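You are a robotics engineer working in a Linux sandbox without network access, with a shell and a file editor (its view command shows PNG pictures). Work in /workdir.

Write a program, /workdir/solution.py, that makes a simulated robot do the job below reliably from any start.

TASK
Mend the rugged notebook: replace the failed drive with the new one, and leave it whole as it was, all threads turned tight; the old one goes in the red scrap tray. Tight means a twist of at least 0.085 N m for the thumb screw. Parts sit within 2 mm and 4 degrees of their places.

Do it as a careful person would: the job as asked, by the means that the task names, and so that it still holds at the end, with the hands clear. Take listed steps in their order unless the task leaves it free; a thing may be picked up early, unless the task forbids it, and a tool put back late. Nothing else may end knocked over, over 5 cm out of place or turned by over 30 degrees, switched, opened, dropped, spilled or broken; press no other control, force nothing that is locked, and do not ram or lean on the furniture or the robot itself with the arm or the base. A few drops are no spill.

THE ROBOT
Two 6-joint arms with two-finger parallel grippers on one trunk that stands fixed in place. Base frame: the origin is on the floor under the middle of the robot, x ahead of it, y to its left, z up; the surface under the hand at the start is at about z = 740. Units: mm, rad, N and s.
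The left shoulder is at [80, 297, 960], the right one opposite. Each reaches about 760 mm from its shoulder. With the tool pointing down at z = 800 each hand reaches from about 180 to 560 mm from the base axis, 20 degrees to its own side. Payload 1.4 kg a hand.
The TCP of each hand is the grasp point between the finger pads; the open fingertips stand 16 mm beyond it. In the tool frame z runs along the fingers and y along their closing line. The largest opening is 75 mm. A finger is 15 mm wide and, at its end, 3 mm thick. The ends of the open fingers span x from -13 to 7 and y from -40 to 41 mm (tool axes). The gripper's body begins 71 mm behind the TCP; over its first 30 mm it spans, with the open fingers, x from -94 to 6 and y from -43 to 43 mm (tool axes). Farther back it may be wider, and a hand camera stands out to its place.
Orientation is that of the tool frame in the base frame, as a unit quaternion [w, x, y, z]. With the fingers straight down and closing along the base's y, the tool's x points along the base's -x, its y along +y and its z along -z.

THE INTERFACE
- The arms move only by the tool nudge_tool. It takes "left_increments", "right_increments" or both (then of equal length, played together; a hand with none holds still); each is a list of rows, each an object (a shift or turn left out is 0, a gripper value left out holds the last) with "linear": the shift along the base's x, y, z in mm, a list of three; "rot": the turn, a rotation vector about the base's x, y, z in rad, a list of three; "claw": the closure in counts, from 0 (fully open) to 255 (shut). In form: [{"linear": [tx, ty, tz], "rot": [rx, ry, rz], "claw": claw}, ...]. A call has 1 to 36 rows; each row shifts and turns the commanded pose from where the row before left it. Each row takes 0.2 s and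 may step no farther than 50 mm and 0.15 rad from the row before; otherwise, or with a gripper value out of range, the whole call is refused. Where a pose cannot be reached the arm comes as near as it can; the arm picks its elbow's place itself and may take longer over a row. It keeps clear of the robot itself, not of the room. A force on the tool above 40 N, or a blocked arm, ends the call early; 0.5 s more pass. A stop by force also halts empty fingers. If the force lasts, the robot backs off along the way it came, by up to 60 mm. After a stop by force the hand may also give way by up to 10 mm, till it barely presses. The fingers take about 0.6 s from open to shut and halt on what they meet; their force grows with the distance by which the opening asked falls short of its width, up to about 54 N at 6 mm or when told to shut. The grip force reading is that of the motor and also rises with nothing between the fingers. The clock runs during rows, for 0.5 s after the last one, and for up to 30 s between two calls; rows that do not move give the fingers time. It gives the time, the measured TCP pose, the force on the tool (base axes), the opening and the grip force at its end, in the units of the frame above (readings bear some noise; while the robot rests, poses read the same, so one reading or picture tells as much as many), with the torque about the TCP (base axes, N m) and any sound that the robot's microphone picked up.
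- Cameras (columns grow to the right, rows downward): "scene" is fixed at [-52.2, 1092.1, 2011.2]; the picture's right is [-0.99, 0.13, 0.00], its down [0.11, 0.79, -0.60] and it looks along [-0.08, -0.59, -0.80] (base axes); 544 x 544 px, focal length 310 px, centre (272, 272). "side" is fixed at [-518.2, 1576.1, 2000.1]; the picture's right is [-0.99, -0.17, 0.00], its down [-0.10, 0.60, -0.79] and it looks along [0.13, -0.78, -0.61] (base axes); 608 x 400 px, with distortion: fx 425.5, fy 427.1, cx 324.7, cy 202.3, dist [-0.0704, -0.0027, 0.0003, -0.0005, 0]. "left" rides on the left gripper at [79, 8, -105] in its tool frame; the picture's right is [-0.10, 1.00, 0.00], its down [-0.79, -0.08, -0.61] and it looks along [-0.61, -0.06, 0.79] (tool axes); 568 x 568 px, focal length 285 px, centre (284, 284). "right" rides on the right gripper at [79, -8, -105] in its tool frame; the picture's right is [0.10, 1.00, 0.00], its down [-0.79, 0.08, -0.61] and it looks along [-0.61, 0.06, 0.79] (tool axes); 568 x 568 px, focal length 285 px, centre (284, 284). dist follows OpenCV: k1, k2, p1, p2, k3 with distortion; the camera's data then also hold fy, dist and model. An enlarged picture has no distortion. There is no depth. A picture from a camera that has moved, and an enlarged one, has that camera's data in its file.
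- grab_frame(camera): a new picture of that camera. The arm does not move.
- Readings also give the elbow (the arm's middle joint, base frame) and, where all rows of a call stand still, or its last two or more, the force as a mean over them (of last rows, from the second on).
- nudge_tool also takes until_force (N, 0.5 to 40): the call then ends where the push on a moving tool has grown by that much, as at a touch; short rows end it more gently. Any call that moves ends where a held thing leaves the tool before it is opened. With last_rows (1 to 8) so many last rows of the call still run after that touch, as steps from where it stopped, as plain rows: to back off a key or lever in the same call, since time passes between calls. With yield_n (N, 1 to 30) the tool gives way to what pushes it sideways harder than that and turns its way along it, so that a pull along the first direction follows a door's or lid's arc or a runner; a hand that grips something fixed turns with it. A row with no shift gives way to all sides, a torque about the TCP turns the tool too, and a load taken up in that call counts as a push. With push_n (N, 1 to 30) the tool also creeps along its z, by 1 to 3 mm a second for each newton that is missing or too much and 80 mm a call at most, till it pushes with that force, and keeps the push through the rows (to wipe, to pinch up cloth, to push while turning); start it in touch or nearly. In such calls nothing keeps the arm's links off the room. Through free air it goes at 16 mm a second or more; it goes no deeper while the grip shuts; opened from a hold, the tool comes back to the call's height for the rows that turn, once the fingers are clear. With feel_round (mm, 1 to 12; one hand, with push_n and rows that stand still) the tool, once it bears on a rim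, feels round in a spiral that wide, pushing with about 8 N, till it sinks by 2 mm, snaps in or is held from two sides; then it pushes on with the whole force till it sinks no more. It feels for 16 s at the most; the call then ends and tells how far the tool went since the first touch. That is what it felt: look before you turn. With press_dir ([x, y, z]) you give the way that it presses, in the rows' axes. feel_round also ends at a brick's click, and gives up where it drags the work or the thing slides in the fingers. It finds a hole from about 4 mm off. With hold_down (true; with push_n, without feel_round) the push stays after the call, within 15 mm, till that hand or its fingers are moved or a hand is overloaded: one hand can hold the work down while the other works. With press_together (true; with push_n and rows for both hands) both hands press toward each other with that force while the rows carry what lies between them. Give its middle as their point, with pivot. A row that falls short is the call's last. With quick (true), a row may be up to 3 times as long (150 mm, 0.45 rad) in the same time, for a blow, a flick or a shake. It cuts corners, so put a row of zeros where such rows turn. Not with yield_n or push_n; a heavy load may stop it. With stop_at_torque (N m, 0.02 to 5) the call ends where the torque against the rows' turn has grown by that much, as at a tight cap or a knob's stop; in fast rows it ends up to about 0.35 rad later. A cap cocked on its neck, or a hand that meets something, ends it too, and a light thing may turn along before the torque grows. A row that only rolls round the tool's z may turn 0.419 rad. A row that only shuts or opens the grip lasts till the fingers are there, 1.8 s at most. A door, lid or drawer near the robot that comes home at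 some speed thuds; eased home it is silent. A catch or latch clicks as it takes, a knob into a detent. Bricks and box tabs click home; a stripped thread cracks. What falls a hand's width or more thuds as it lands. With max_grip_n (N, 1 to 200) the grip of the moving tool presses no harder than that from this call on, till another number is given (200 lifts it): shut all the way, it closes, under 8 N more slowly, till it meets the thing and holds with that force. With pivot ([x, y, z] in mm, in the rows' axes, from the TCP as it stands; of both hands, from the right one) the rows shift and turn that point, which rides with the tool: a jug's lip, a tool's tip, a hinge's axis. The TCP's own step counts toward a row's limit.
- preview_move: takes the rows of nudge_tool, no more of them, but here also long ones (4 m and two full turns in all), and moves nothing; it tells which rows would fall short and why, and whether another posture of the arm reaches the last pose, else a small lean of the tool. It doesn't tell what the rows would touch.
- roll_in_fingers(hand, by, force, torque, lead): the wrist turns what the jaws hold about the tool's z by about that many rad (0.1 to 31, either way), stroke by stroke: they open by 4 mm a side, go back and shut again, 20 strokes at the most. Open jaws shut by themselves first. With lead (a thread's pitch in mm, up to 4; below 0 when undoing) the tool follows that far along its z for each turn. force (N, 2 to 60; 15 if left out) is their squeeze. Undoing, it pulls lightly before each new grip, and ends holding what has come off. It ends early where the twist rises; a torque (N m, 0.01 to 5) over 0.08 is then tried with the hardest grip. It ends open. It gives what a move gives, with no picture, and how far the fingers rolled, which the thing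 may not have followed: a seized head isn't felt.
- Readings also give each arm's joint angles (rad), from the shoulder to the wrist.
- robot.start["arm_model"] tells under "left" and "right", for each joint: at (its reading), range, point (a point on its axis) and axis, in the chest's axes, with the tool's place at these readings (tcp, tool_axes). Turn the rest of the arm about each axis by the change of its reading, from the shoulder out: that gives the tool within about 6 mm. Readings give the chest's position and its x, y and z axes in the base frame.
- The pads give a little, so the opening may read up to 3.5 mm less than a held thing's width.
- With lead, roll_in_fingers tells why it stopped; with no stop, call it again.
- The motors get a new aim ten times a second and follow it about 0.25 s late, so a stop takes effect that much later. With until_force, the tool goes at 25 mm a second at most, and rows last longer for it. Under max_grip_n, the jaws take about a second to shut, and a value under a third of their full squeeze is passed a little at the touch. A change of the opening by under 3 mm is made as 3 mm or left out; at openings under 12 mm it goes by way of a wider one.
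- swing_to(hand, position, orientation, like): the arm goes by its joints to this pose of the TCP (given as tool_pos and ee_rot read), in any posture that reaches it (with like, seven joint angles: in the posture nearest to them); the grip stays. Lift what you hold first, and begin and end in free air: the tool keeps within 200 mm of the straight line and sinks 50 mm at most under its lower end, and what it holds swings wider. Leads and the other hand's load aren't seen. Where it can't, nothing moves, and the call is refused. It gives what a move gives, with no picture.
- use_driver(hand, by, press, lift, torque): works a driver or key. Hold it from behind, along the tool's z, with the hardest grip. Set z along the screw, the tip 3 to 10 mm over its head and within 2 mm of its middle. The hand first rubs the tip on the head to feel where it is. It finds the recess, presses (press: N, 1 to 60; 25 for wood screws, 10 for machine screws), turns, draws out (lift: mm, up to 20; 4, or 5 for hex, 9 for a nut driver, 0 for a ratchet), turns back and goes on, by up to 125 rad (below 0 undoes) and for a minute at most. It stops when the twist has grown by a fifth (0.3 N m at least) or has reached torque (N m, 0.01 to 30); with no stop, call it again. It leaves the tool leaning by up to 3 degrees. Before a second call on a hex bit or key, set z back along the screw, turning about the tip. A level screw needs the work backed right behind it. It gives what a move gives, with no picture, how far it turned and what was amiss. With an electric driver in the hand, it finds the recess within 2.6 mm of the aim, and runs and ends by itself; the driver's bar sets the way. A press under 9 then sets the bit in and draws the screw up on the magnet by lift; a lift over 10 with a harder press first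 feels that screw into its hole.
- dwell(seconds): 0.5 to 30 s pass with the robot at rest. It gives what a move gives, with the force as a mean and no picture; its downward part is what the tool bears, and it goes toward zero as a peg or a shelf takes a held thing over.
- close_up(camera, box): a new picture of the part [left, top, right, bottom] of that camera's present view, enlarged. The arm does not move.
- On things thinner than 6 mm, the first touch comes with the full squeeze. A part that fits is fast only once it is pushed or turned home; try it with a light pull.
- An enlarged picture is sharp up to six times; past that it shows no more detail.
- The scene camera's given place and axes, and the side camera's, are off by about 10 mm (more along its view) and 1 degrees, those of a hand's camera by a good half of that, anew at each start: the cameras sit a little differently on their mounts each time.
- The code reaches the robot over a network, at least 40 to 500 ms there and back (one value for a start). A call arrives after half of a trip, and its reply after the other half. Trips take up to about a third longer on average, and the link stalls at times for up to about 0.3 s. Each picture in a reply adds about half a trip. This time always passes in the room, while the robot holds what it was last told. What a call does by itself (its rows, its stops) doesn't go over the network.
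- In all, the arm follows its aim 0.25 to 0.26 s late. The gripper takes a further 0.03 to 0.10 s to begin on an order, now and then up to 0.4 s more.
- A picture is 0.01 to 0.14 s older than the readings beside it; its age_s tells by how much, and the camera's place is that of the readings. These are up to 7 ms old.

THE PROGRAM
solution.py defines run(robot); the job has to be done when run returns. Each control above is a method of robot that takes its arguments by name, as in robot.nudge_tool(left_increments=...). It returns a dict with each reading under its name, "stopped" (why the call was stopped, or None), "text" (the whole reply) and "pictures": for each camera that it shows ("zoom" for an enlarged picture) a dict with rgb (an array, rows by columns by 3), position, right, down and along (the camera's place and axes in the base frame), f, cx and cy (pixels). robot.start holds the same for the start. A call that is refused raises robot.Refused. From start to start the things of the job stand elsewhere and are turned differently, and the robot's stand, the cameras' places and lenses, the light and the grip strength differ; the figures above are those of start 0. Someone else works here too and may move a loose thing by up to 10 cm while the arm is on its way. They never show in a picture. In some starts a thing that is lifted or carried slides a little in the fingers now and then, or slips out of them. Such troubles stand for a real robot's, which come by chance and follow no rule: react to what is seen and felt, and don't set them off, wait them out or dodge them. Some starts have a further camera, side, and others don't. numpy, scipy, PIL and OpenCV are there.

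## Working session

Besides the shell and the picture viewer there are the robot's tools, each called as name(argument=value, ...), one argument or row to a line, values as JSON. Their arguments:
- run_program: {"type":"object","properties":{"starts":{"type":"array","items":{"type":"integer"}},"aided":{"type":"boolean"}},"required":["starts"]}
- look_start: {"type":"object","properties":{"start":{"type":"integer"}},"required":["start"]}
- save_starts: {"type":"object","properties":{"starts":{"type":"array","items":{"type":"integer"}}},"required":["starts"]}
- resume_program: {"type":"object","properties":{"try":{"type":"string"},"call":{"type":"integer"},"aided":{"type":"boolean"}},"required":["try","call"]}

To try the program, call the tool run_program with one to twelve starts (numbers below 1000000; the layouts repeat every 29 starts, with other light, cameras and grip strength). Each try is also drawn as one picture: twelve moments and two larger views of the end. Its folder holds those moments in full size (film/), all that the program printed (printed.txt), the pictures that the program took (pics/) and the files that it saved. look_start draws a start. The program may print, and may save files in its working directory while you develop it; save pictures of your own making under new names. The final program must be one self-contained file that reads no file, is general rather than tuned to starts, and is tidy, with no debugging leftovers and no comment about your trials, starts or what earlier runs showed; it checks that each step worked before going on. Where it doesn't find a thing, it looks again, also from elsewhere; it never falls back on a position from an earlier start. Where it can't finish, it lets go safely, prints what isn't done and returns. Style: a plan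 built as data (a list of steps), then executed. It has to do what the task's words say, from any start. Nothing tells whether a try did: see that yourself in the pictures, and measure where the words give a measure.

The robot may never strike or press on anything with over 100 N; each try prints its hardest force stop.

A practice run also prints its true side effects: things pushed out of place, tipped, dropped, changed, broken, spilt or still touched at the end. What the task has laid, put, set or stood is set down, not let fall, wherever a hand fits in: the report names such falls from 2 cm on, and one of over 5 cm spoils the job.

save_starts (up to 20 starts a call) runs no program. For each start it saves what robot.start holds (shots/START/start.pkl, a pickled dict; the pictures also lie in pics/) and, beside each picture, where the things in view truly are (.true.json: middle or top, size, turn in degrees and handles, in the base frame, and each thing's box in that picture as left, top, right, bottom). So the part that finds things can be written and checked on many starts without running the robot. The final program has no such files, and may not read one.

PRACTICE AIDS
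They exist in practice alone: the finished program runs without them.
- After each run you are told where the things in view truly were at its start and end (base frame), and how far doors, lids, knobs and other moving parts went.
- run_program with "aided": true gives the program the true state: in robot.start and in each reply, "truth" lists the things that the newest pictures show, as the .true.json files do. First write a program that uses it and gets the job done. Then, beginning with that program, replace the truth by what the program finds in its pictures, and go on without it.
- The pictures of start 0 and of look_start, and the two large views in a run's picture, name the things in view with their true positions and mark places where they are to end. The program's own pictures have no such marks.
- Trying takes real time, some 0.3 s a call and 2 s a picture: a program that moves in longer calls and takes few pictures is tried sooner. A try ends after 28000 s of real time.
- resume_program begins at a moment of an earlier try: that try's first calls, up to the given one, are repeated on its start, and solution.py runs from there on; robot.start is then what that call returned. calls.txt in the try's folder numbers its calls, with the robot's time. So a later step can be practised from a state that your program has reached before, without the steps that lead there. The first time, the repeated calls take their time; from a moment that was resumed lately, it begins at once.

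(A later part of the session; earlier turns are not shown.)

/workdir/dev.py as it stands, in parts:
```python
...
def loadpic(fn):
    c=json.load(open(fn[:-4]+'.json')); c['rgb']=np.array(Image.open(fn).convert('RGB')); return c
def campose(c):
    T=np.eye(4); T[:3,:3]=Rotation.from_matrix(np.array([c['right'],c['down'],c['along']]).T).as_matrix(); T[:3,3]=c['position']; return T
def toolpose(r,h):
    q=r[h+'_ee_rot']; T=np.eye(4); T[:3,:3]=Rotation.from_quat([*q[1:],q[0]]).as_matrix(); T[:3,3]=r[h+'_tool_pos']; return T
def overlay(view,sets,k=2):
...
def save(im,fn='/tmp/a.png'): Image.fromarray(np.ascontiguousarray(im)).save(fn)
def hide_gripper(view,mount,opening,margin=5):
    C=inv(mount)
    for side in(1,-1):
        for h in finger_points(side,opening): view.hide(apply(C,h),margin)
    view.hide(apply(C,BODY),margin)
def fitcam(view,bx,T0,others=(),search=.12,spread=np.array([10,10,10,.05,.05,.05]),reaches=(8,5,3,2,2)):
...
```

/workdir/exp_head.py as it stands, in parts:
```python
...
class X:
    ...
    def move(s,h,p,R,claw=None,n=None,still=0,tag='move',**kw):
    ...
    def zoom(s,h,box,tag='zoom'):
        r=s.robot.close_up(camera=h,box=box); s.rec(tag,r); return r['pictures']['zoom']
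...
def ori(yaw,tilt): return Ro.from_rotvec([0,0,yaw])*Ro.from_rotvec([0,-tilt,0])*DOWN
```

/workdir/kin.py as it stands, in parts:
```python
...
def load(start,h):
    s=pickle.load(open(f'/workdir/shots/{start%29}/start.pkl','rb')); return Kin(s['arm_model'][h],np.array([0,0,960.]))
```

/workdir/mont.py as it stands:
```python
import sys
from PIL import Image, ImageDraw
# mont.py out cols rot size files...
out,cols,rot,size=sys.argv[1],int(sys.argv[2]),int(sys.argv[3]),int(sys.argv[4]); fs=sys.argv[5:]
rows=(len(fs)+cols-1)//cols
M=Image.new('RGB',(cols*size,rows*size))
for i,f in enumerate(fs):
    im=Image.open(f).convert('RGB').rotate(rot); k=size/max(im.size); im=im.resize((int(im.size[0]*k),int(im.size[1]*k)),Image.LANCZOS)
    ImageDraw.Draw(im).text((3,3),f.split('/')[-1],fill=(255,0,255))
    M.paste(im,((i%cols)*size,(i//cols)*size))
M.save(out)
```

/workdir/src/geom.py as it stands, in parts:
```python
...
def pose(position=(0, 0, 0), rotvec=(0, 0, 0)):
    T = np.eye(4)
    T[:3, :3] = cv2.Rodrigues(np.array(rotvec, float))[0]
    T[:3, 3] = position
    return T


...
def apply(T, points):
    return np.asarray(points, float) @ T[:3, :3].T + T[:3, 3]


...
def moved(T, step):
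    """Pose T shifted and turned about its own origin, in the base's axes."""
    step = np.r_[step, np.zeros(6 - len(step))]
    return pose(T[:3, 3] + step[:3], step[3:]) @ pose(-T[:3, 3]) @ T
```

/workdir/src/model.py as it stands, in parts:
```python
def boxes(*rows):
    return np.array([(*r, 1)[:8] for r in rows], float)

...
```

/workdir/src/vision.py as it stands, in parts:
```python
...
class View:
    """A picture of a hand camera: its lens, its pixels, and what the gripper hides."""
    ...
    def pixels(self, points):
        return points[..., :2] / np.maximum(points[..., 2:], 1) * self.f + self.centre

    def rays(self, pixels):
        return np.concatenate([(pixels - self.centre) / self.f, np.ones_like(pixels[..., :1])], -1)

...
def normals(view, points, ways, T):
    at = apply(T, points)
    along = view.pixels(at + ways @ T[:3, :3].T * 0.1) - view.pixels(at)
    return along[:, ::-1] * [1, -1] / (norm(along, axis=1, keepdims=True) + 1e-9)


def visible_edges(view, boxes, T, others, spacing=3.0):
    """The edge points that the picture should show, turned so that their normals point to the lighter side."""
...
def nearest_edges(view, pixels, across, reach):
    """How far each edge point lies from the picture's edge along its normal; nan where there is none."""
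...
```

View /tmp/a.png

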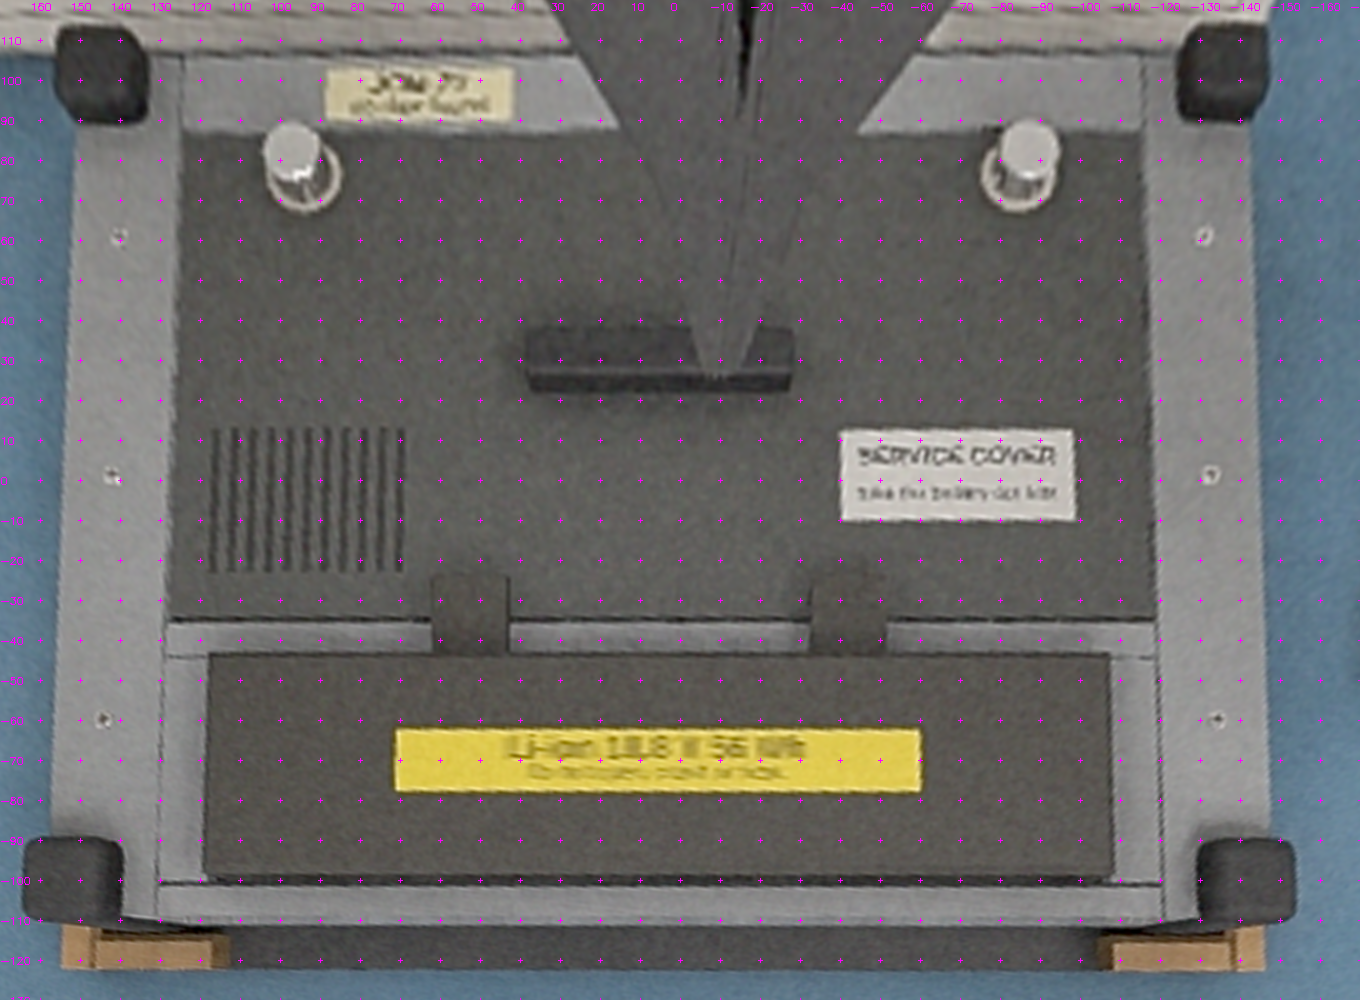

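```bash
cd /workdir; cat > ba.py <<'E'
from dev import *
from types import SimpleNamespace as NS
def bundle(model,P,free,views,rounds=(4,3,2,2,1.5,1.5),prior=3.0,verbose=True):
    # model(NS)-> dict part->boxes ; views: list of dict(vs=[View,...] sharing one camera, parts={name: key}, ) ; poses dict key->T (part in camera)
    P=dict(P)
    for reach in rounds:
        B=model(NS(**P)); dB=[{n:b-B[n] for n,b in model(NS(**{**P,k:P[k]+1})).items()} for k in free]
        keys=[(i,k) for i,V in enumerate(views) for k in V['T']]; n=len(free)+6*len(keys); H=np.zeros((n,n)); g=np.zeros(n); tot=0;good=0
        for i,V in enumerate(views):
            V['sets']={}
            for vi,v in enumerate(V['vs']):
                k=v.f/285
                for key,names in V['parts'].items():
                    T=V['T'][key]; bx=np.vstack([B[a] for a in names]); others=[(np.vstack([B[a] for a in nn]),V['T'][kk]) for kk,nn in V['parts'].items() if kk!=key]
                    pts,ways,own=visible_edges(v,bx,T,others,3/k)
                    V['sets'].setdefault(vi,[]).append((pts,ways,T))
                    if len(pts)==0: continue
                    px=v.pixels(apply(T,pts)); ac=normals(v,pts,ways,T); m=nearest_edges(v,px,ac,reach*k); ok=np.isfinite(m); tot+=len(m); good+=(np.abs(m[ok])<k*.5).sum()
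                    pts,px,ac,m,own=pts[ok],px[ok],ac[ok],m[ok],own[ok]
                    lo,hi=bx[own,0:6:2],bx[own,1:6:2]; fr=(pts-lo)/np.maximum(hi-lo,1e-6)
                    Jm=np.zeros((len(m),n))
                    for j,d in enumerate(dB):
                        d=np.vstack([d[a] for a in names])[own]; dp=d[:,0:6:2]*(1-fr)+d[:,1:6:2]*fr
                        if np.any(dp): Jm[:,j]=((v.pixels(apply(T,pts+dp*1e-3))-px)*ac).sum(1)*1e3
                    o=len(free)+6*keys.index((i,key))
                    for j in range(6):
                        e=np.eye(6)[j]*1e-4; Jm[:,o+j]=((v.pixels(apply(T@pose(e[:3],e[3:]/100),pts))-px)*ac).sum(1)*1e4
                    w=1/(1+(m/(k*reach/3))**2)**2/k
                    H+=Jm.T*w@Jm; g+=Jm.T*w@m
        H+=np.diag(np.r_[np.full(len(free),1/prior**2),np.full(6*len(keys),.01)]); d=np.linalg.solve(H,g)
        for j,k in enumerate(free): P[k]+=d[j]
        for j,(i,k) in enumerate(keys):
            e=d[len(free)+6*j:][:6]; views[i]['T'][k]=views[i]['T'][k]@pose(e[:3],e[3:]/100)
        if verbose: print('round',reach,good,tot,end='; ')
    sd=np.sqrt(np.diag(inv(H)))
    print(); print(' '.join(f'{k}={P[k]:.2f}({sd[j]:.1f})' for j,k in enumerate(free)))
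    return P
def group(run,n,M,opening,margin=10):
    # picture n and the zooms that follow it
    fs=sorted(glob.glob(f'runs/{run}/pics/*.png')); i=[k for k,f in enumerate(fs) if os.path.basename(f).startswith(n+'_')][0]; L=[fs[i]]
    for f in fs[i+1:]:
        if 'zoom' not in f: break
        L.append(f)
    vs=[]
    for f in L:
        v=View(loadpic(f)); hide_gripper(v,M,opening,int(margin*v.f/285)); vs.append(v)
    return vs,campose(loadpic(L[0]))
E
cat > m1.py <<'E'
from ba import *
def model(p):
    return dict(
    chassis=boxes((-p.cx,p.cx,-p.cy,p.cy,746,p.cz,140),(-122,122,-160,160,740,746,60,0),(-300,300,-400,400,700,740,90,0),
       *[(a*100-9.5,a*100+9.5,b*138-9.5,b*138+9.5,746,796,30,0) for a in(-1,1) for b in (-1,1)],(p.j0,p.j1,p.j2,p.j3,p.cz,p.cz+.1,200)),
    cover=boxes((-35,87,-118,118,783,p.vz,60),(p.l0,p.l1,p.l2,p.l3,p.vz,p.vz+.1,200),(p.h0,p.h1,-p.hy,p.hy,p.vz,796,35),(-24,14,62,112,p.vz,p.vz+.1,50,0),(66,86,78,98,783,795,60,0),(66,86,-98,-78,783,795,60,0)),
    battery=boxes((p.b0,p.b1,-p.by,p.by,768,p.bz,55),(p.y0,p.y1,-p.yy,p.yy,p.bz,p.bz+.1,170),(p.b1,-26,p.t0,p.t1,p.tz0,p.tz1,55),(p.b1,-26,-p.t1,-p.t0,p.tz0,p.tz1,55)))
P=dict(cx=106,cy=144,cz=785,j0=90,j1=103,j2=36,j3=82,vz=786,l0=-11,l1=12,l2=-100,l3=-44,h0=21,h1=31,hy=32,b0=-98,b1=-46,by=105,bz=796,y0=-79,y1=-65,yy=60,t0=36,t1=54,tz0=787,tz1=789)
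s=pickle.load(open(f'shots/1/start.pkl','rb')); M=inv(toolpose(s,'left'))@campose(s['pictures']['left'])
if __name__=='__main__':
    B=model(NS(**P)); bx=np.vstack(list(B.values())); NB=pose((435,165,0)); views=[]
    for run,n,o in [('006_start1',n,75) for n in ['017','022','028','033','039','044']]+[('005_start1','227',0),('004_start1','024',75),('004_start1','030',75)]:
        vs,C=group(run,n,M,o); T,met,N,st=fitcam(vs[0],bx,inv(C)@NB); print(n,met,N,gap(NB@inv(T),C)*[1,1,1,57,57,57])
        views.append(dict(vs=vs,T={0:T},parts={0:list(B)},C=C,n=n))
    P=bundle(model,P,[k for k in P if k not in('bz',)],views)
    for V in views: print(V['n'],gap(NB@inv(V['T'][0]),V['C'])*[1,1,1,57,57,57])
    pickle.dump((P,views),open('/tmp/m1.pkl','wb'))
    ims=[cv2.resize(overlay(V['vs'][0],V['sets'][0])[300:],None,fx=.45,fy=.45,interpolation=cv2.INTER_AREA) for V in views]
    save(np.vstack([np.hstack(ims[k*3:k*3+3]) for k in range(3)]))
E
time python3 m1.py
```

```text
017 391 568 [ 7.54 -1.95 -8.49  0.98 -0.15 -0.96]
022 221 518 [ 9.85 -0.62 -5.45  0.15  0.58 -0.68]
028 241 411 [  2.43 -12.1   -7.18   3.42   0.74  -0.22]
033 355 600 [  4.65 -10.5   -5.67   1.96   1.98  -0.69]
039 157 370 [ 6.69 10.05  2.63 -1.9   2.93 -0.5 ]
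044 240 570 [22.5  -0.08  6.14  0.84  5.72 -0.39]
227 504 630 [ 9.28 -0.26 -9.16  0.94 -0.08 -0.6 ]
024 250 660 [ 7.43 -2.71  1.7   3.42  0.94 -0.4 ]
030 368 640 [  0.21 -11.45  -2.07   1.91   0.02  -0.47]
round 4 5376 18619; round 3 7222 18724; round 2 7291 15372; round 2 9026 18747; round 1.5 7183 13627; round 1.5 9798 18312; 
cx=105.25(0.1) cy=143.09(0.1) cz=787.05(0.1) j0=88.77(0.1) j1=101.71(0.1) j2=36.38(0.1) j3=81.82(0.2) vz=787.04(0.1) l0=-10.99(0.1) l1=11.04(0.1) l2=-99.00(0.1) l3=-43.26(0.1) h0=20.10(0.0) h1=31.35(0.1) hy=31.22(0.0) b0=-95.96(0.1) b1=-45.25(0.0) by=102.93(0.1) y0=-78.24(0.0) y1=-64.11(0.0) yy=59.65(0.1) t0=35.70(0.1) t1=53.54(0.1) tz0=785.25(3.0) tz1=789.78(0.2)
017 [ 8.98 -3.1  -7.39  1.18  0.21 -0.97]
022 [10.14 -3.4  -6.94  1.02  0.53 -0.83]
028 [-1.69 -2.4  -9.01  0.82 -0.33 -0.46]
033 [-1.33 -7.15 -8.09  0.98  0.42 -0.85]
039 [ 5.49  9.59  1.98 -1.96  2.53 -0.22]
044 [16.9  -0.1   4.51  0.99  4.52 -0.64]
227 [10.83 -1.84 -8.83  1.22  0.1  -0.62]
024 [ 9.31  2.78  1.14  2.59  0.89 -1.22]
030 [-1.1  -8.96 -5.75  1.03 -0.53 -0.89]
real	0m11.093s
user	0m13.854s
sys	0m0.660s
```

View /tmp/a.png

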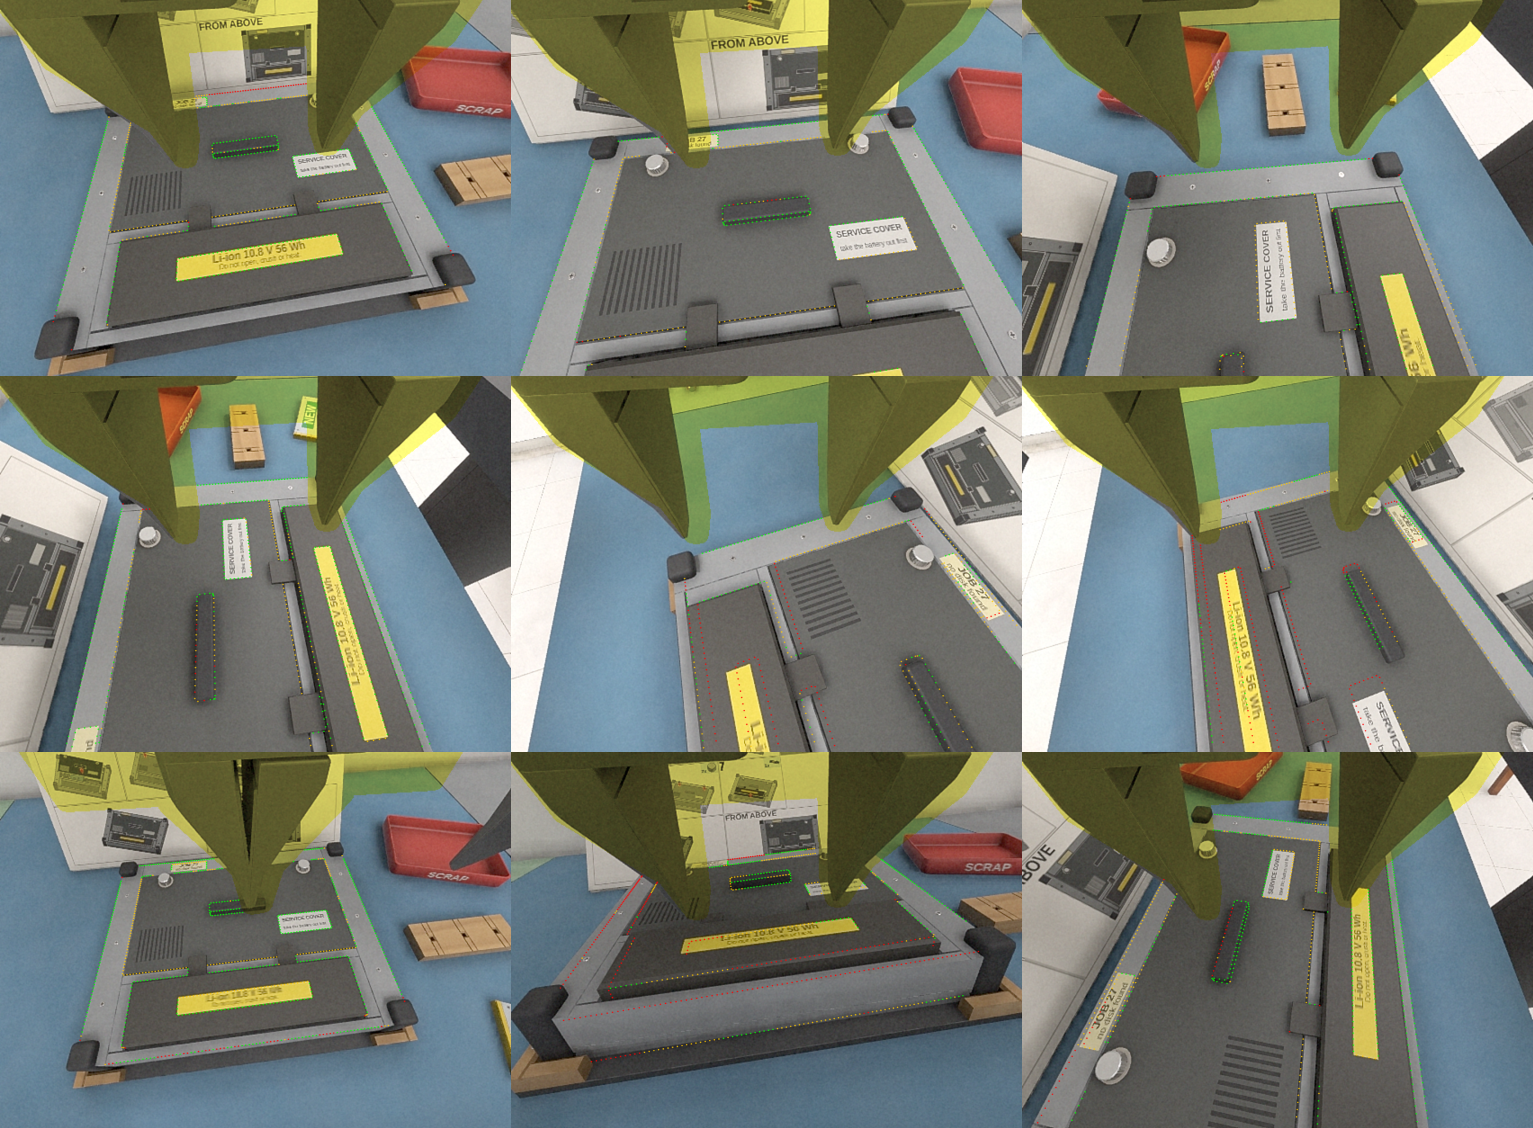

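```bash
cd /workdir; cat > e.py <<'E'
def run(robot):
    x=X(robot)
    for h,s in (('left',1),('right',-1)):
        P=[380,300*s,1080];R=ori(0,1.15)
        x.move(h,P,R)
        for claw in (0,170,255):
            x.move(h,P,R,claw=claw,n=1,still=1)
            x.zoom(h,[150,130,430,410])
        x.move(h,P,R,claw=0,n=1,still=1)
    x.save()
E
cat exp_head.py e.py > solution.py
```

```text
(no output)
```

run_program(
  starts=[1,0,2,4,10,13,19,26],
)

```text
start 1: the program ran to its end; ended at 18 s after 16 calls; force stops 0; side effects: none; picture: runs/007_start1/film.png
truly, at the start (base frame, mm): service cover middle [461.0, 165.0, 789.0], turned -90.0 degrees; drive middle [290.0, -130.0, 750.0], turned -110.0 degrees; clip-in battery middle [373.0, 165.0, 782.0], turned -90.0 degrees; thumb screw middle [511.0, 253.0, 786.0], turned -90.0 degrees; thumb screw middle [511.0, 77.0, 786.0], turned -90.0 degrees; red scrap tray top [548.0, -148.0, 744.0], turned -107.0 degrees; rugged notebook middle [435.0, 165.0, 771.0], turned -90.0 degrees; screw block middle [410.0, -100.0, 748.0], turned -90.0 degrees; steel thumb nut middle [281.0, -365.0, 757.0], turned 90.0 degrees; cooler clip middle [329.0, -365.0, 762.0], turned -90.0 degrees; red scrap tray middle [548.0, -148.0, 752.0], turned -107.0 degrees; notebook leaflet middle [678.0, 206.0, 873.0], turned -90.0 degrees; cooler clip middle [329.0, -410.0, 762.0], turned -90.0 degrees
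truly, at the end (base frame, mm): service cover middle [461.0, 165.0, 789.0], turned -90.0 degrees; drive middle [290.0, -130.0, 750.0], turned -110.0 degrees; clip-in battery middle [373.0, 165.0, 782.0], turned -90.0 degrees; thumb screw middle [511.0, 253.0, 786.0], turned -90.0 degrees; thumb screw middle [511.0, 77.0, 786.0], turned -90.0 degrees; red scrap tray top [548.0, -148.0, 744.0], turned -107.0 degrees; cooler clip middle [329.0, -365.0, 762.0], turned -90.0 degrees; rugged notebook middle [435.0, 165.0, 771.0], turned -90.0 degrees; cooler clip middle [329.0, -410.0, 762.0], turned -90.0 degrees; mainboard middle [485.0, -445.0, 769.0], turned -90.0 degrees; parts block middle [305.0, -435.0, 746.0], turned -90.0 degrees; notebook leaflet middle [678.0, 206.0, 873.0], turned -90.0 degrees; screw block middle [410.0, -100.0, 748.0], turned -90.0 degrees; red scrap tray middle [548.0, -148.0, 752.0], turned -107.0 degrees

start 0: the program ran to its end; ended at 24 s after 16 calls; force stops 0; side effects: none; picture: runs/007_start0/film.png
truly, at the start (base frame, mm): service cover middle [561.0, 215.0, 789.0], turned -90.0 degrees; drive middle [396.0, -91.0, 750.0], turned -44.0 degrees; clip-in battery middle [473.0, 215.0, 782.0], turned -90.0 degrees; thumb screw middle [611.0, 303.0, 786.0], turned -90.0 degrees; thumb screw middle [611.0, 127.0, 786.0], turned -90.0 degrees; red scrap tray top [639.0, -67.0, 744.0], turned -78.0 degrees; screw block middle [510.0, -50.0, 748.0], turned -90.0 degrees; steel thumb nut middle [381.0, -315.0, 757.0], turned 90.0 degrees; rugged notebook middle [535.0, 215.0, 771.0], turned -90.0 degrees; cooler clip middle [429.0, -315.0, 762.0], turned -90.0 degrees; steel thumb nut middle [381.0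, -361.0, 757.0], turned 90.0 degrees; cooler clip middle [429.0, -360.0, 762.0], turned -90.0 degrees; parts block middle [405.0, -385.0, 746.0], turned -90.0 degrees; steel thumb nut middle [381.0, -407.0, 757.0], turned 90.0 degrees; beeper middle [429.0, -405.0, 754.0], turned -90.0 degrees; red scrap tray middle [639.0, -67.0, 752.0], turned -78.0 degrees
truly, at the end (base frame, mm): service cover middle [561.0, 215.0, 789.0], turned -90.0 degrees; drive middle [396.0, -91.0, 750.0], turned -44.0 degrees; clip-in battery middle [473.0, 215.0, 782.0], turned -90.0 degrees; thumb screw middle [611.0, 303.0, 786.0], turned -90.0 degrees; thumb screw middle [611.0, 127.0, 786.0], turned -90.0 degrees; red scrap tray top [639.0, -67.0, 744.0], turned -78.0 degrees; parts block middle [405.0, -385.0, 746.0], turned -90.0 degrees; rugged notebook middle [535.0, 215.0, 771.0], turned -90.0 degrees; mainboard middle [585.0, -395.0, 769.0], turned -90.0 degrees; screw block middle [510.0, -50.0, 748.0], turned -90.0 degrees

start 2: the program ran to its end; ended at 18 s after 16 calls; force stops 0; side effects: none; picture: runs/007_start2/film.png
truly, at the start (base frame, mm): service cover middle [511.0, 115.0, 789.0], turned -90.0 degrees; drive middle [334.0, -162.0, 750.0], turned -56.0 degrees; clip-in battery middle [423.0, 115.0, 782.0], turned -90.0 degrees; thumb screw middle [561.0, 203.0, 786.0], turned -90.0 degrees; thumb screw middle [561.0, 27.0, 786.0], turned -90.0 degrees; red scrap tray top [559.0, -190.0, 744.0], turned -90.0 degrees; screw block middle [460.0, -150.0, 748.0], turned -90.0 degrees; white precision screwdriver middle [330.0, 645.0, 747.0], turned -178.0 degrees; blue precision screwdriver middle [372.0, 645.0, 747.0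], turned 4.0 degrees; red precision screwdriver middle [422.0, 645.0, 747.0], turned 4.0 degrees; red scrap tray middle [559.0, -190.0, 752.0], turned -90.0 degrees; rugged notebook middle [485.0, 115.0, 771.0], turned -90.0 degrees; yellow precision screwdriver middle [471.0, 645.0, 747.0], turned 2.0 degrees; cooler clip middle [379.0, -415.0, 762.0], turned -90.0 degrees; green precision screwdriver middle [319.0, 780.0, 747.0], turned -5.0 degrees; orange precision screwdriver middle [378.0, 780.0, 747.0], turned 177.0 degrees
truly, at the end (base frame, mm): service cover middle [511.0, 115.0, 789.0], turned -90.0 degrees; drive middle [334.0, -162.0, 750.0], turned -56.0 degrees; clip-in battery middle [423.0, 115.0, 782.0], turned -90.0 degrees; thumb screw middle [561.0, 27.0, 786.0], turned -90.0 degrees; red scrap tray top [559.0, -190.0, 744.0], turned -90.0 degrees; screw block middle [460.0, -150.0, 748.0], turned -90.0 degrees; rugged notebook middle [485.0, 115.0, 771.0], turned -90.0 degrees; parts block middle [355.0, -485.0, 746.0], turned -90.0 degrees; red scrap tray middle [559.0, -190.0, 752.0], turned -90.0 degrees; mainboard middle [535.0, -495.0, 769.0], turned -90.0 degrees; steel thumb nut middle [331.0, -553.0, 757.0], turned 90.0 degrees

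start 4: the program ran to its end; ended at 20 s after 16 calls; force stops 0; side effects: none; picture: runs/007_start4/film.png
truly, at the start (base frame, mm): service cover middle [561.0, 215.0, 789.0], turned -90.0 degrees; drive middle [376.0, -40.0, 750.0], turned 77.0 degrees; clip-in battery middle [473.0, 215.0, 782.0], turned -90.0 degrees; red scrap tray top [732.0, -58.0, 744.0], turned -87.0 degrees; screw block middle [510.0, -50.0, 748.0], turned -90.0 degrees; steel thumb nut middle [381.0, -315.0, 757.0], turned 90.0 degrees; white precision screwdriver middle [380.0, 745.0, 747.0], turned -178.0 degrees; cooler clip middle [429.0, -315.0, 762.0], turned -90.0 degrees; blue precision screwdriver middle [422.0, 745.0, 747.0], turned 4.0 degrees; steel thumb nut middle [381.0, -361.0, 757.0], turned 90.0 degrees; rugged notebook middle [535.0, 215.0, 771.0], turned -90.0 degrees; cooler clip middle [429.0, -360.0, 762.0], turned -90.0 degrees; red precision screwdriver middle [472.0, 745.0, 747.0], turned 4.0 degrees; parts block middle [405.0, -385.0, 746.0], turned -90.0 degrees
truly, at the end (base frame, mm): service cover middle [561.0, 215.0, 789.0], turned -90.0 degrees; drive middle [376.0, -40.0, 750.0], turned 77.0 degrees; clip-in battery middle [473.0, 215.0, 782.0], turned -90.0 degrees; red scrap tray top [732.0, -58.0, 744.0], turned -87.0 degrees; cooler clip middle [429.0, -360.0, 762.0], turned -90.0 degrees; parts block middle [405.0, -385.0, 746.0], turned -90.0 degrees; rugged notebook middle [535.0, 215.0, 771.0], turned -90.0 degrees; mainboard middle [585.0, -395.0, 769.0], turned -90.0 degrees; processor pad middle [400.0, -535.0, 746.0], turned -90.0 degrees; screw block middle [510.0, -50.0, 748.0], turned -90.0 degrees

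start 10: the program ran to its end; ended at 22 s after 16 calls; force stops 0; side effects: none; picture: runs/007_start10/film.png
truly, at the start (base frame, mm): service cover middle [461.0, 165.0, 789.0], turned -90.0 degrees; drive middle [294.0, -178.0, 750.0], turned 24.0 degrees; clip-in battery middle [373.0, 165.0, 782.0], turned -90.0 degrees; thumb screw middle [511.0, 253.0, 786.0], turned -90.0 degrees; thumb screw middle [511.0, 77.0, 786.0], turned -90.0 degrees; red scrap tray top [564.0, -108.0, 744.0], turned -93.0 degrees; screw block middle [410.0, -100.0, 748.0], turned -90.0 degrees; rugged notebook middle [435.0, 165.0, 771.0], turned -90.0 degrees; steel thumb nut middle [281.0, -365.0, 757.0], turned 90.0 degrees; cooler clip middle [329.0, -365.0, 762.0], turned -90.0 degrees; red scrap tray middle [564.0, -108.0, 752.0], turned -93.0 degrees; notebook leaflet middle [688.0, 204.0, 873.0], turned -90.0 degrees
truly, at the end (base frame, mm): service cover middle [461.0, 165.0, 789.0], turned -90.0 degrees; drive middle [294.0, -178.0, 750.0], turned 24.0 degrees; clip-in battery middle [373.0, 165.0, 782.0], turned -90.0 degrees; thumb screw middle [511.0, 253.0, 786.0], turned -90.0 degrees; thumb screw middle [511.0, 77.0, 786.0], turned -90.0 degrees; red scrap tray top [564.0, -108.0, 744.0], turned -93.0 degrees; rugged notebook middle [435.0, 165.0, 771.0], turned -90.0 degrees; mainboard middle [485.0, -445.0, 769.0], turned -90.0 degrees; parts block middle [305.0, -435.0, 746.0], turned -90.0 degrees; screw block middle [410.0, -100.0, 748.0], turned -90.0 degrees; notebook leaflet middle [688.0, 204.0, 873.0], turned -90.0 degrees; red scrap tray middle [564.0, -108.0, 752.0], turned -93.0 degrees

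start 13: the program ran to its end; ended at 17 s after 16 calls; force stops 0; side effects: none; picture: runs/007_start13/film.png
truly, at the start (base frame, mm): service cover middle [411.0, 215.0, 789.0], turned -90.0 degrees; drive middle [237.0, -125.0, 750.0], turned 110.0 degrees; clip-in battery middle [323.0, 215.0, 782.0], turned -90.0 degrees; thumb screw middle [461.0, 303.0, 786.0], turned -90.0 degrees; thumb screw middle [461.0, 127.0, 786.0], turned -90.0 degrees; red scrap tray top [474.0, -65.0, 744.0], turned -86.0 degrees; rugged notebook middle [385.0, 215.0, 771.0], turned -90.0 degrees; screw block middle [360.0, -50.0, 748.0], turned -90.0 degrees; red scrap tray middle [474.0, -65.0, 752.0], turned -86.0 degrees; cooler clip middle [279.0, -315.0, 762.0], turned -90.0 degrees; steel thumb nut middle [231.0, -315.0, 757.0], turned 90.0 degrees; notebook leaflet middle [616.0, 317.0, 873.0], turned -90.0 degrees; cooler clip middle [279.0, -360.0, 762.0], turned -90.0 degrees; steel thumb nut middle [231.0, -361.0, 757.0], turned 90.0 degrees; parts block middle [255.0, -385.0, 746.0], turned -90.0 degrees; beeper middle [279.0, -405.0, 754.0], turned -90.0 degrees
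truly, at the end (base frame, mm): service cover middle [411.0, 215.0, 789.0], turned -90.0 degrees; drive middle [237.0, -125.0, 750.0], turned 110.0 degrees; clip-in battery middle [323.0, 215.0, 782.0], turned -90.0 degrees; thumb screw middle [461.0, 303.0, 786.0], turned -90.0 degrees; thumb screw middle [461.0, 127.0, 786.0], turned -90.0 degrees; red scrap tray top [474.0, -65.0, 744.0], turned -86.0 degrees; rugged notebook middle [385.0, 215.0, 771.0], turned -90.0 degrees; cooler clip middle [279.0, -315.0, 762.0], turned -90.0 degrees; notebook leaflet middle [616.0, 317.0, 873.0], turned -90.0 degrees; mainboard middle [435.0, -395.0, 769.0], turned -90.0 degrees; cooler clip middle [279.0, -360.0, 762.0], turned -90.0 degrees; beeper middle [279.0, -405.0, 754.0], turned -90.0 degrees; steel thumb nut middle [231.0, -315.0, 757.0], turned 90.0 degrees; steel thumb nut middle [231.0, -361.0, 757.0], turned 90.0 degrees; parts block middle [255.0, -385.0, 746.0], turned -90.0 degrees; steel thumb nut middle [231.0, -407.0, 757.0], turned 90.0 degrees

start 19: the program ran to its end; ended at 19 s after 16 calls; force stops 0; side effects: none; picture: runs/007_start19/film.png
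truly, at the start (base frame, mm): service cover middle [511.0, 115.0, 789.0], turned -90.0 degrees; drive middle [329.0, -221.0, 750.0], turned 6.0 degrees; clip-in battery middle [423.0, 115.0, 782.0], turned -90.0 degrees; thumb screw middle [561.0, 203.0, 786.0], turned -90.0 degrees; thumb screw middle [561.0, 27.0, 786.0], turned -90.0 degrees; red scrap tray top [560.0, -173.0, 744.0], turned -89.0 degrees; screw block middle [460.0, -150.0, 748.0], turned -90.0 degrees; white precision screwdriver middle [330.0, 645.0, 747.0], turned -178.0 degrees; blue precision screwdriver middle [372.0, 645.0, 747.0], turned 4.0 degrees; red precision screwdriver middle [422.0, 645.0, 747.0], turned 4.0 degrees; red scrap tray middle [560.0, -173.0, 752.0], turned -89.0 degrees; steel thumb nut middle [331.0, -415.0, 757.0], turned 90.0 degrees; yellow precision screwdriver middle [471.0, 645.0, 747.0], turned 2.0 degrees; cooler clip middle [379.0, -415.0, 762.0], turned -90.0 degrees; green precision screwdriver middle [319.0, 780.0, 747.0], turned -5.0 degrees; rugged notebook middle [485.0, 115.0, 771.0], turned -90.0 degrees
truly, at the end (base frame, mm): service cover middle [511.0, 115.0, 789.0], turned -90.0 degrees; drive middle [329.0, -221.0, 750.0], turned 6.0 degrees; clip-in battery middle [423.0, 115.0, 782.0], turned -90.0 degrees; thumb screw middle [561.0, 27.0, 786.0], turned -90.0 degrees; red scrap tray top [560.0, -173.0, 744.0], turned -89.0 degrees; cooler clip middle [379.0, -415.0, 762.0], turned -90.0 degrees; cooler clip middle [379.0, -460.0, 762.0], turned -90.0 degrees; screw block middle [460.0, -150.0, 748.0], turned -90.0 degrees; parts block middle [355.0, -485.0, 746.0], turned -90.0 degrees; red scrap tray middle [560.0, -173.0, 752.0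], turned -89.0 degrees; mainboard middle [535.0, -495.0, 769.0], turned -90.0 degrees; rugged notebook middle [485.0, 115.0, 771.0], turned -90.0 degrees

start 26: the program ran to its end; ended at 19 s after 16 calls; force stops 0; side effects: none; picture: runs/007_start26/film.png
truly, at the start (base frame, mm): service cover middle [461.0, 165.0, 789.0], turned -90.0 degrees; drive middle [326.0, -104.0, 750.0], turned -100.0 degrees; clip-in battery middle [373.0, 165.0, 782.0], turned -90.0 degrees; thumb screw middle [511.0, 253.0, 786.0], turned -90.0 degrees; red scrap tray top [546.0, -146.0, 744.0], turned -84.0 degrees; rugged notebook middle [435.0, 165.0, 771.0], turned -90.0 degrees; screw block middle [410.0, -100.0, 748.0], turned -90.0 degrees; red scrap tray middle [546.0, -146.0, 752.0], turned -84.0 degrees; steel thumb nut middle [281.0, -365.0, 757.0], turned 90.0 degrees; cooler clip middle [329.0, -365.0, 762.0], turned -90.0 degrees; notebook leaflet middle [684.0, 165.0, 873.0], turned -90.0 degrees; parts block middle [305.0, -435.0, 746.0], turned -90.0 degrees
truly, at the end (base frame, mm): service cover middle [461.0, 165.0, 789.0], turned -90.0 degrees; drive middle [326.0, -104.0, 750.0], turned -100.0 degrees; clip-in battery middle [373.0, 165.0, 782.0], turned -90.0 degrees; thumb screw middle [511.0, 253.0, 786.0], turned -90.0 degrees; red scrap tray top [546.0, -146.0, 744.0], turned -84.0 degrees; mainboard middle [485.0, -445.0, 769.0], turned -90.0 degrees; rugged notebook middle [435.0, 165.0, 771.0], turned -90.0 degrees; parts block middle [305.0, -435.0, 746.0], turned -90.0 degrees; screw block middle [410.0, -100.0, 748.0], turned -90.0 degrees; red scrap tray middle [546.0, -146.0, 752.0], turned -84.0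 degrees; notebook leaflet middle [684.0, 165.0, 873.0], turned -90.0 degrees; processor pad middle [300.0, -585.0, 746.0], turned -90.0 degrees
```

```bash
cd /workdir; python3 mont.py /tmp/a.png 6 180 260 runs/007_start{0,19,10}/pics/*zoom.png; cat runs/007_start0/pics/00?_zoom.json
```

```text
{"position": [251.3, 307.0, 1052.3], "right": [0.0329, 0.9959, 0.0847], "down": [-0.2353, -0.0746, 0.969], "along": [0.9714, -0.0519, 0.2318], "f": 578.7, "cx": 271.8, "cy": 312.4, "age_s": 0.03}{"position": [251.2, 307.5, 1052.4], "right": [0.0344, 0.996, 0.0829], "down": [-0.2352, -0.0725, 0.9692], "along": [0.9714, -0.0528, 0.2318], "f": 578.7, "cx": 271.8, "cy": 312.4, "age_s": 0.034}{"position": [251.2, 307.4, 1052.4], "right": [0.034, 0.996, 0.0835], "down": [-0.2354, -0.0732, 0.9691], "along": [0.9714, -0.0526, 0.2319], "f": 578.7, "cx": 271.8, "cy": 312.4, "age_s": 0.025}
```

View /tmp/a.png

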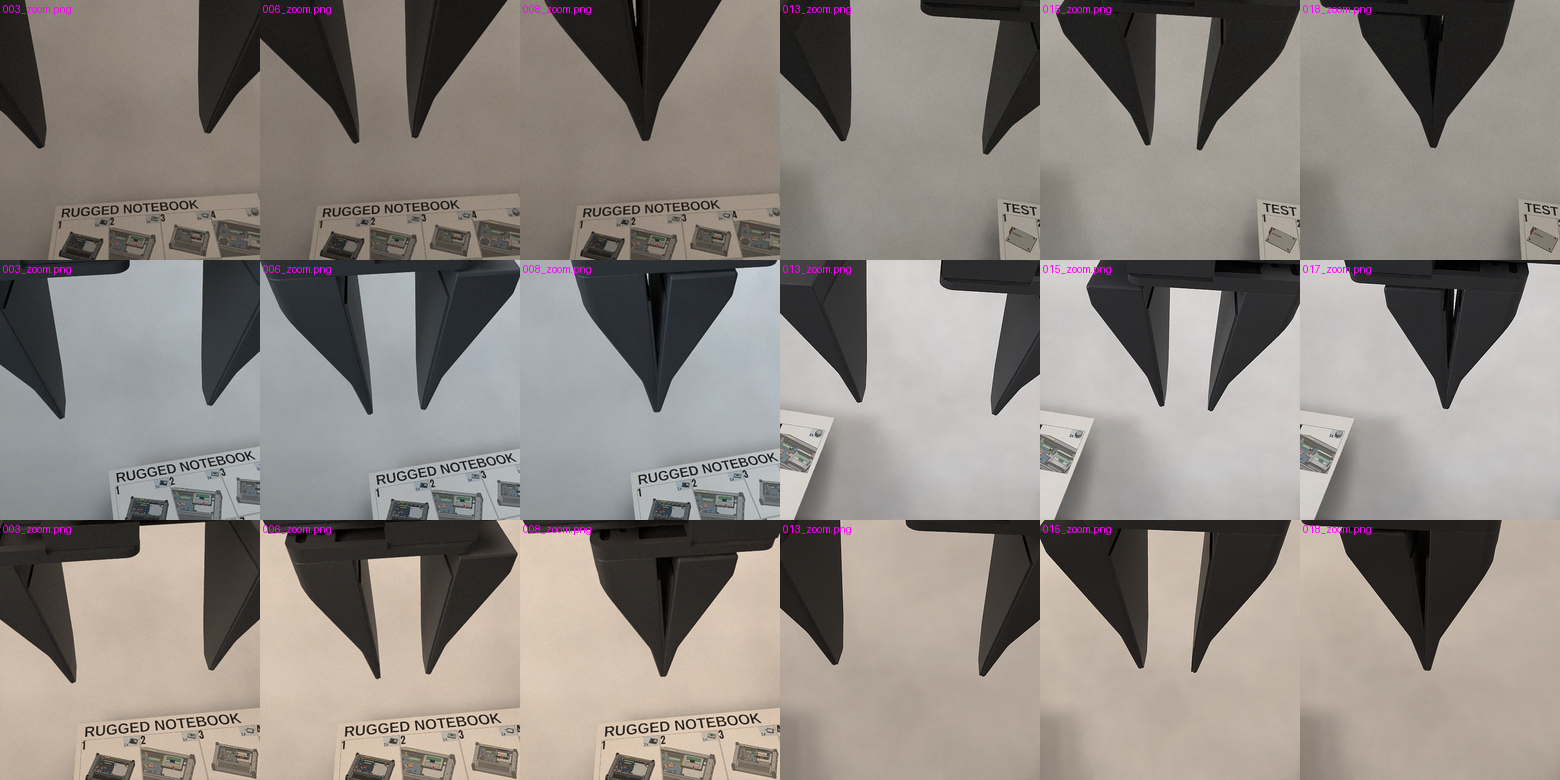

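```bash
cd /workdir; cat > src/mount.py <<'E'
def fingertips(view):
    """The pixels of the two fingertips, which stand dark before a light ground; None if they don't."""
    grey = cv2.GaussianBlur(view.rgb.mean(2), (0, 0), 1.0)
    dark, light = np.percentile(grey[int(0.6 * len(grey)):], 15), np.percentile(grey[len(grey) // 3:len(grey) // 2], 70)
    count, labels, stats, _ = cv2.connectedComponentsWithStats((grey < (dark + light) / 2).astype(np.uint8))
    rooted = [k for k in range(1, count) if stats[k, 1] + stats[k, 3] == len(grey) and stats[k, 4] > 2000]
    fingers = np.isin(labels, rooted)
    tops = np.where(fingers.any(0), fingers.argmax(0), len(grey))
    tips = []
    for _ in range(2):
        column = tops.argmin()
        row, reach = tops[column], int(view.f / 16)
        if not 8 < row < 0.7 * len(grey):
            return None
        left = max(column - reach // 3, 0)
        patch = grey[row - 4:row + 5, left:column + reach // 3]
        cover = np.clip((np.median(patch[0]) - patch) / (np.median(patch[0]) - patch.min()), 0, 1)
        cover[cover < 0.15] = 0
        tips.append([left + cover.sum(0) @ np.arange(cover.shape[1]) / cover.sum(), row + 4.5 - np.sort(cover.sum(0))[-3:].mean()])
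        tops[max(column - 2 * reach, 0):column + 2 * reach] = len(grey)
    return np.array(sorted(tips))
E
cat > an.py <<'E'
from dev import *
from scipy.optimize import least_squares
exec(open('src/mount.py').read())
D=[]
for st in [1,0,2,4,10,13,19,26]:
    L=[l for l in pickle.load(open(f'runs/007_start{st}/log.pkl','rb'))]
    for i,l in enumerate(L):
        if l['tag']=='zoom': l['prev']=L[i-1]['r']
    Z=[l for l in L if l['tag']=='zoom']
    for k,h in enumerate(('left','right')):
        obs=[]
        for l in Z[3*k:3*k+2]:
            c=l['r']['pictures']['zoom']; v=View(c); obs.append((l['prev'][h+'_opening'],v.rays(fingertips(v))[:,:2])); M=inv(toolpose(l['prev'],h))@campose(c)
        D.append((st,h,M,obs))
def res(x,M,obs,tip):
    C=inv(moved(M,x)); r=[]
    for w,o in obs:
        p=apply(C,[[tip[0],s*(w/2+tip[1]),tip[2]] for s in(-1,1)]); r+=list(((p[:,:2]/p[:,2:]-o)*140/.1).ravel())
    return np.r_[r,x[:3]/6,x[3:]/.01]
for y0 in (.8,1.1,1.4,1.7):
    X=[least_squares(res,np.zeros(6),args=(M,obs,(6,y0,15.5))) for st,h,M,obs in D]; print(y0,np.mean([s.cost for s in X]),np.mean([s.x for s in X],0))
for (st,h,M,obs) in D:
    s=least_squares(res,np.zeros(6),args=(M,obs,(6,1.2,15.5))); print(st,h,[o[0] for o in obs],s.x*[1,1,1,57,57,57],s.fun[:8]*.1, M[:3,3])
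E
python3 an.py
```

```text
0.8 26.60727407433182 [-4.21 -1.56  6.27 -0.   -0.    0.  ]
1.1 11.277188025783005 [-3.57 -1.57  5.2  -0.   -0.    0.  ]
1.4 3.5784435111244153 [-2.92 -1.58  4.14 -0.   -0.    0.  ]
1.7 3.103524643502046 [-2.27 -1.59  3.06 -0.   -0.    0.  ]
1 left [75.0, 25.3] [-8.14 -4.04  8.16 -0.16 -0.06  0.29] [-0.08  0.01  0.08 -0.02  0.24 -0.06 -0.25  0.06] [  79.29    8.09 -105.73]
1 right [75.0, 25.2] [-4.15 -0.26 11.11 -0.1   0.05 -0.55] [-0.04 -0.02  0.11 -0.    0.19  0.05 -0.26 -0.03] [  78.37   -7.06 -104.25]
0 left [74.9, 24.6] [-8.11 -6.33 18.24 -0.3   0.06  0.32] [-0.05  0.    0.07  0.    0.18 -0.03 -0.2   0.03] [  79.89    8.   -105.45]
0 right [74.9, 25.3] [ 0.55 -0.89 -2.48  0.33 -0.02 -0.39] [-0.06 -0.01  0.05 -0.    0.15  0.05 -0.15 -0.04] [  78.46   -7.32 -103.98]
2 left [75.0, 25.2] [ 2.27  3.54 -3.24 -0.25  0.01  0.62] [-0.09  0.01  0.05 -0.01  0.22 -0.06 -0.17  0.06] [  79.57    7.98 -105.32]
2 right [75.0, 25.2] [-11.13   3.39   8.18  -0.08  -0.12  -0.23] [-0.06 -0.01  0.08  0.02  0.2   0.04 -0.22 -0.05] [  78.77   -6.67 -103.83]
4 left [75.0, 25.0] [-10.43  -4.53  11.54  -0.06  -0.07   0.59] [-0.13  0.02  0.09  0.01  0.34 -0.07 -0.31  0.04] [  79.9     8.08 -105.66]
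4 right [75.0, 25.5] [-10.44  -0.13  10.26  -0.1   -0.08  -0.14] [-0.05  0.    0.09  0.04  0.19  0.04 -0.22 -0.07] [  78.58   -7.44 -104.19]
10 left [74.9, 25.2] [-2.04  2.97 -7.43 -0.27 -0.13  0.23] [-0.09  0.01  0.1  -0.01  0.24 -0.06 -0.25  0.05] [  79.47    8.09 -105.7 ]
10 right [74.9, 25.2] [-2.94 -4.6   0.39 -0.5  -0.05  0.28] [-0.02 -0.03  0.1   0.02  0.12  0.05 -0.2  -0.04] [  78.7    -7.01 -103.82]
13 left [75.0, 25.5] [ 1.73 -4.71  9.1  -0.    0.14  0.15] [-0.06  0.02  0.06  0.01  0.17 -0.04 -0.17  0.01] [  79.48    8.06 -105.8 ]
13 right [75.0, 24.4] [ 1.52 -8.58 -3.3  -0.19 -0.01  0.33] [-0.08 -0.02  0.12  0.03  0.27  0.03 -0.31 -0.05] [  78.4    -7.49 -103.65]
19 left [75.0, 25.1] [-4.6  -0.57  2.09 -0.15 -0.06  0.2 ] [-0.07  0.02  0.08  0.01  0.21 -0.04 -0.21  0.01] [  79.58    8.11 -105.36]
19 right [75.0, 25.1] [  5.15   5.24 -10.22   0.05  -0.02  -0.37] [-0.08  0.01  0.08  0.02  0.2   0.02 -0.2  -0.04] [  78.45   -7.38 -103.73]
26 left [74.9, 25.6] [-0.34 -3.76 14.16  0.02  0.16 -0.11] [-0.05  0.03  0.06  0.01  0.16 -0.05 -0.17  0.01] [  79.6     7.75 -105.89]
26 right [74.9, 25.0] [-2.54 -1.92 11.01 -0.09  0.08 -0.22] [-0.05 -0.02  0.1   0.01  0.2   0.04 -0.25 -0.04] [  78.18   -7.28 -103.85]
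```

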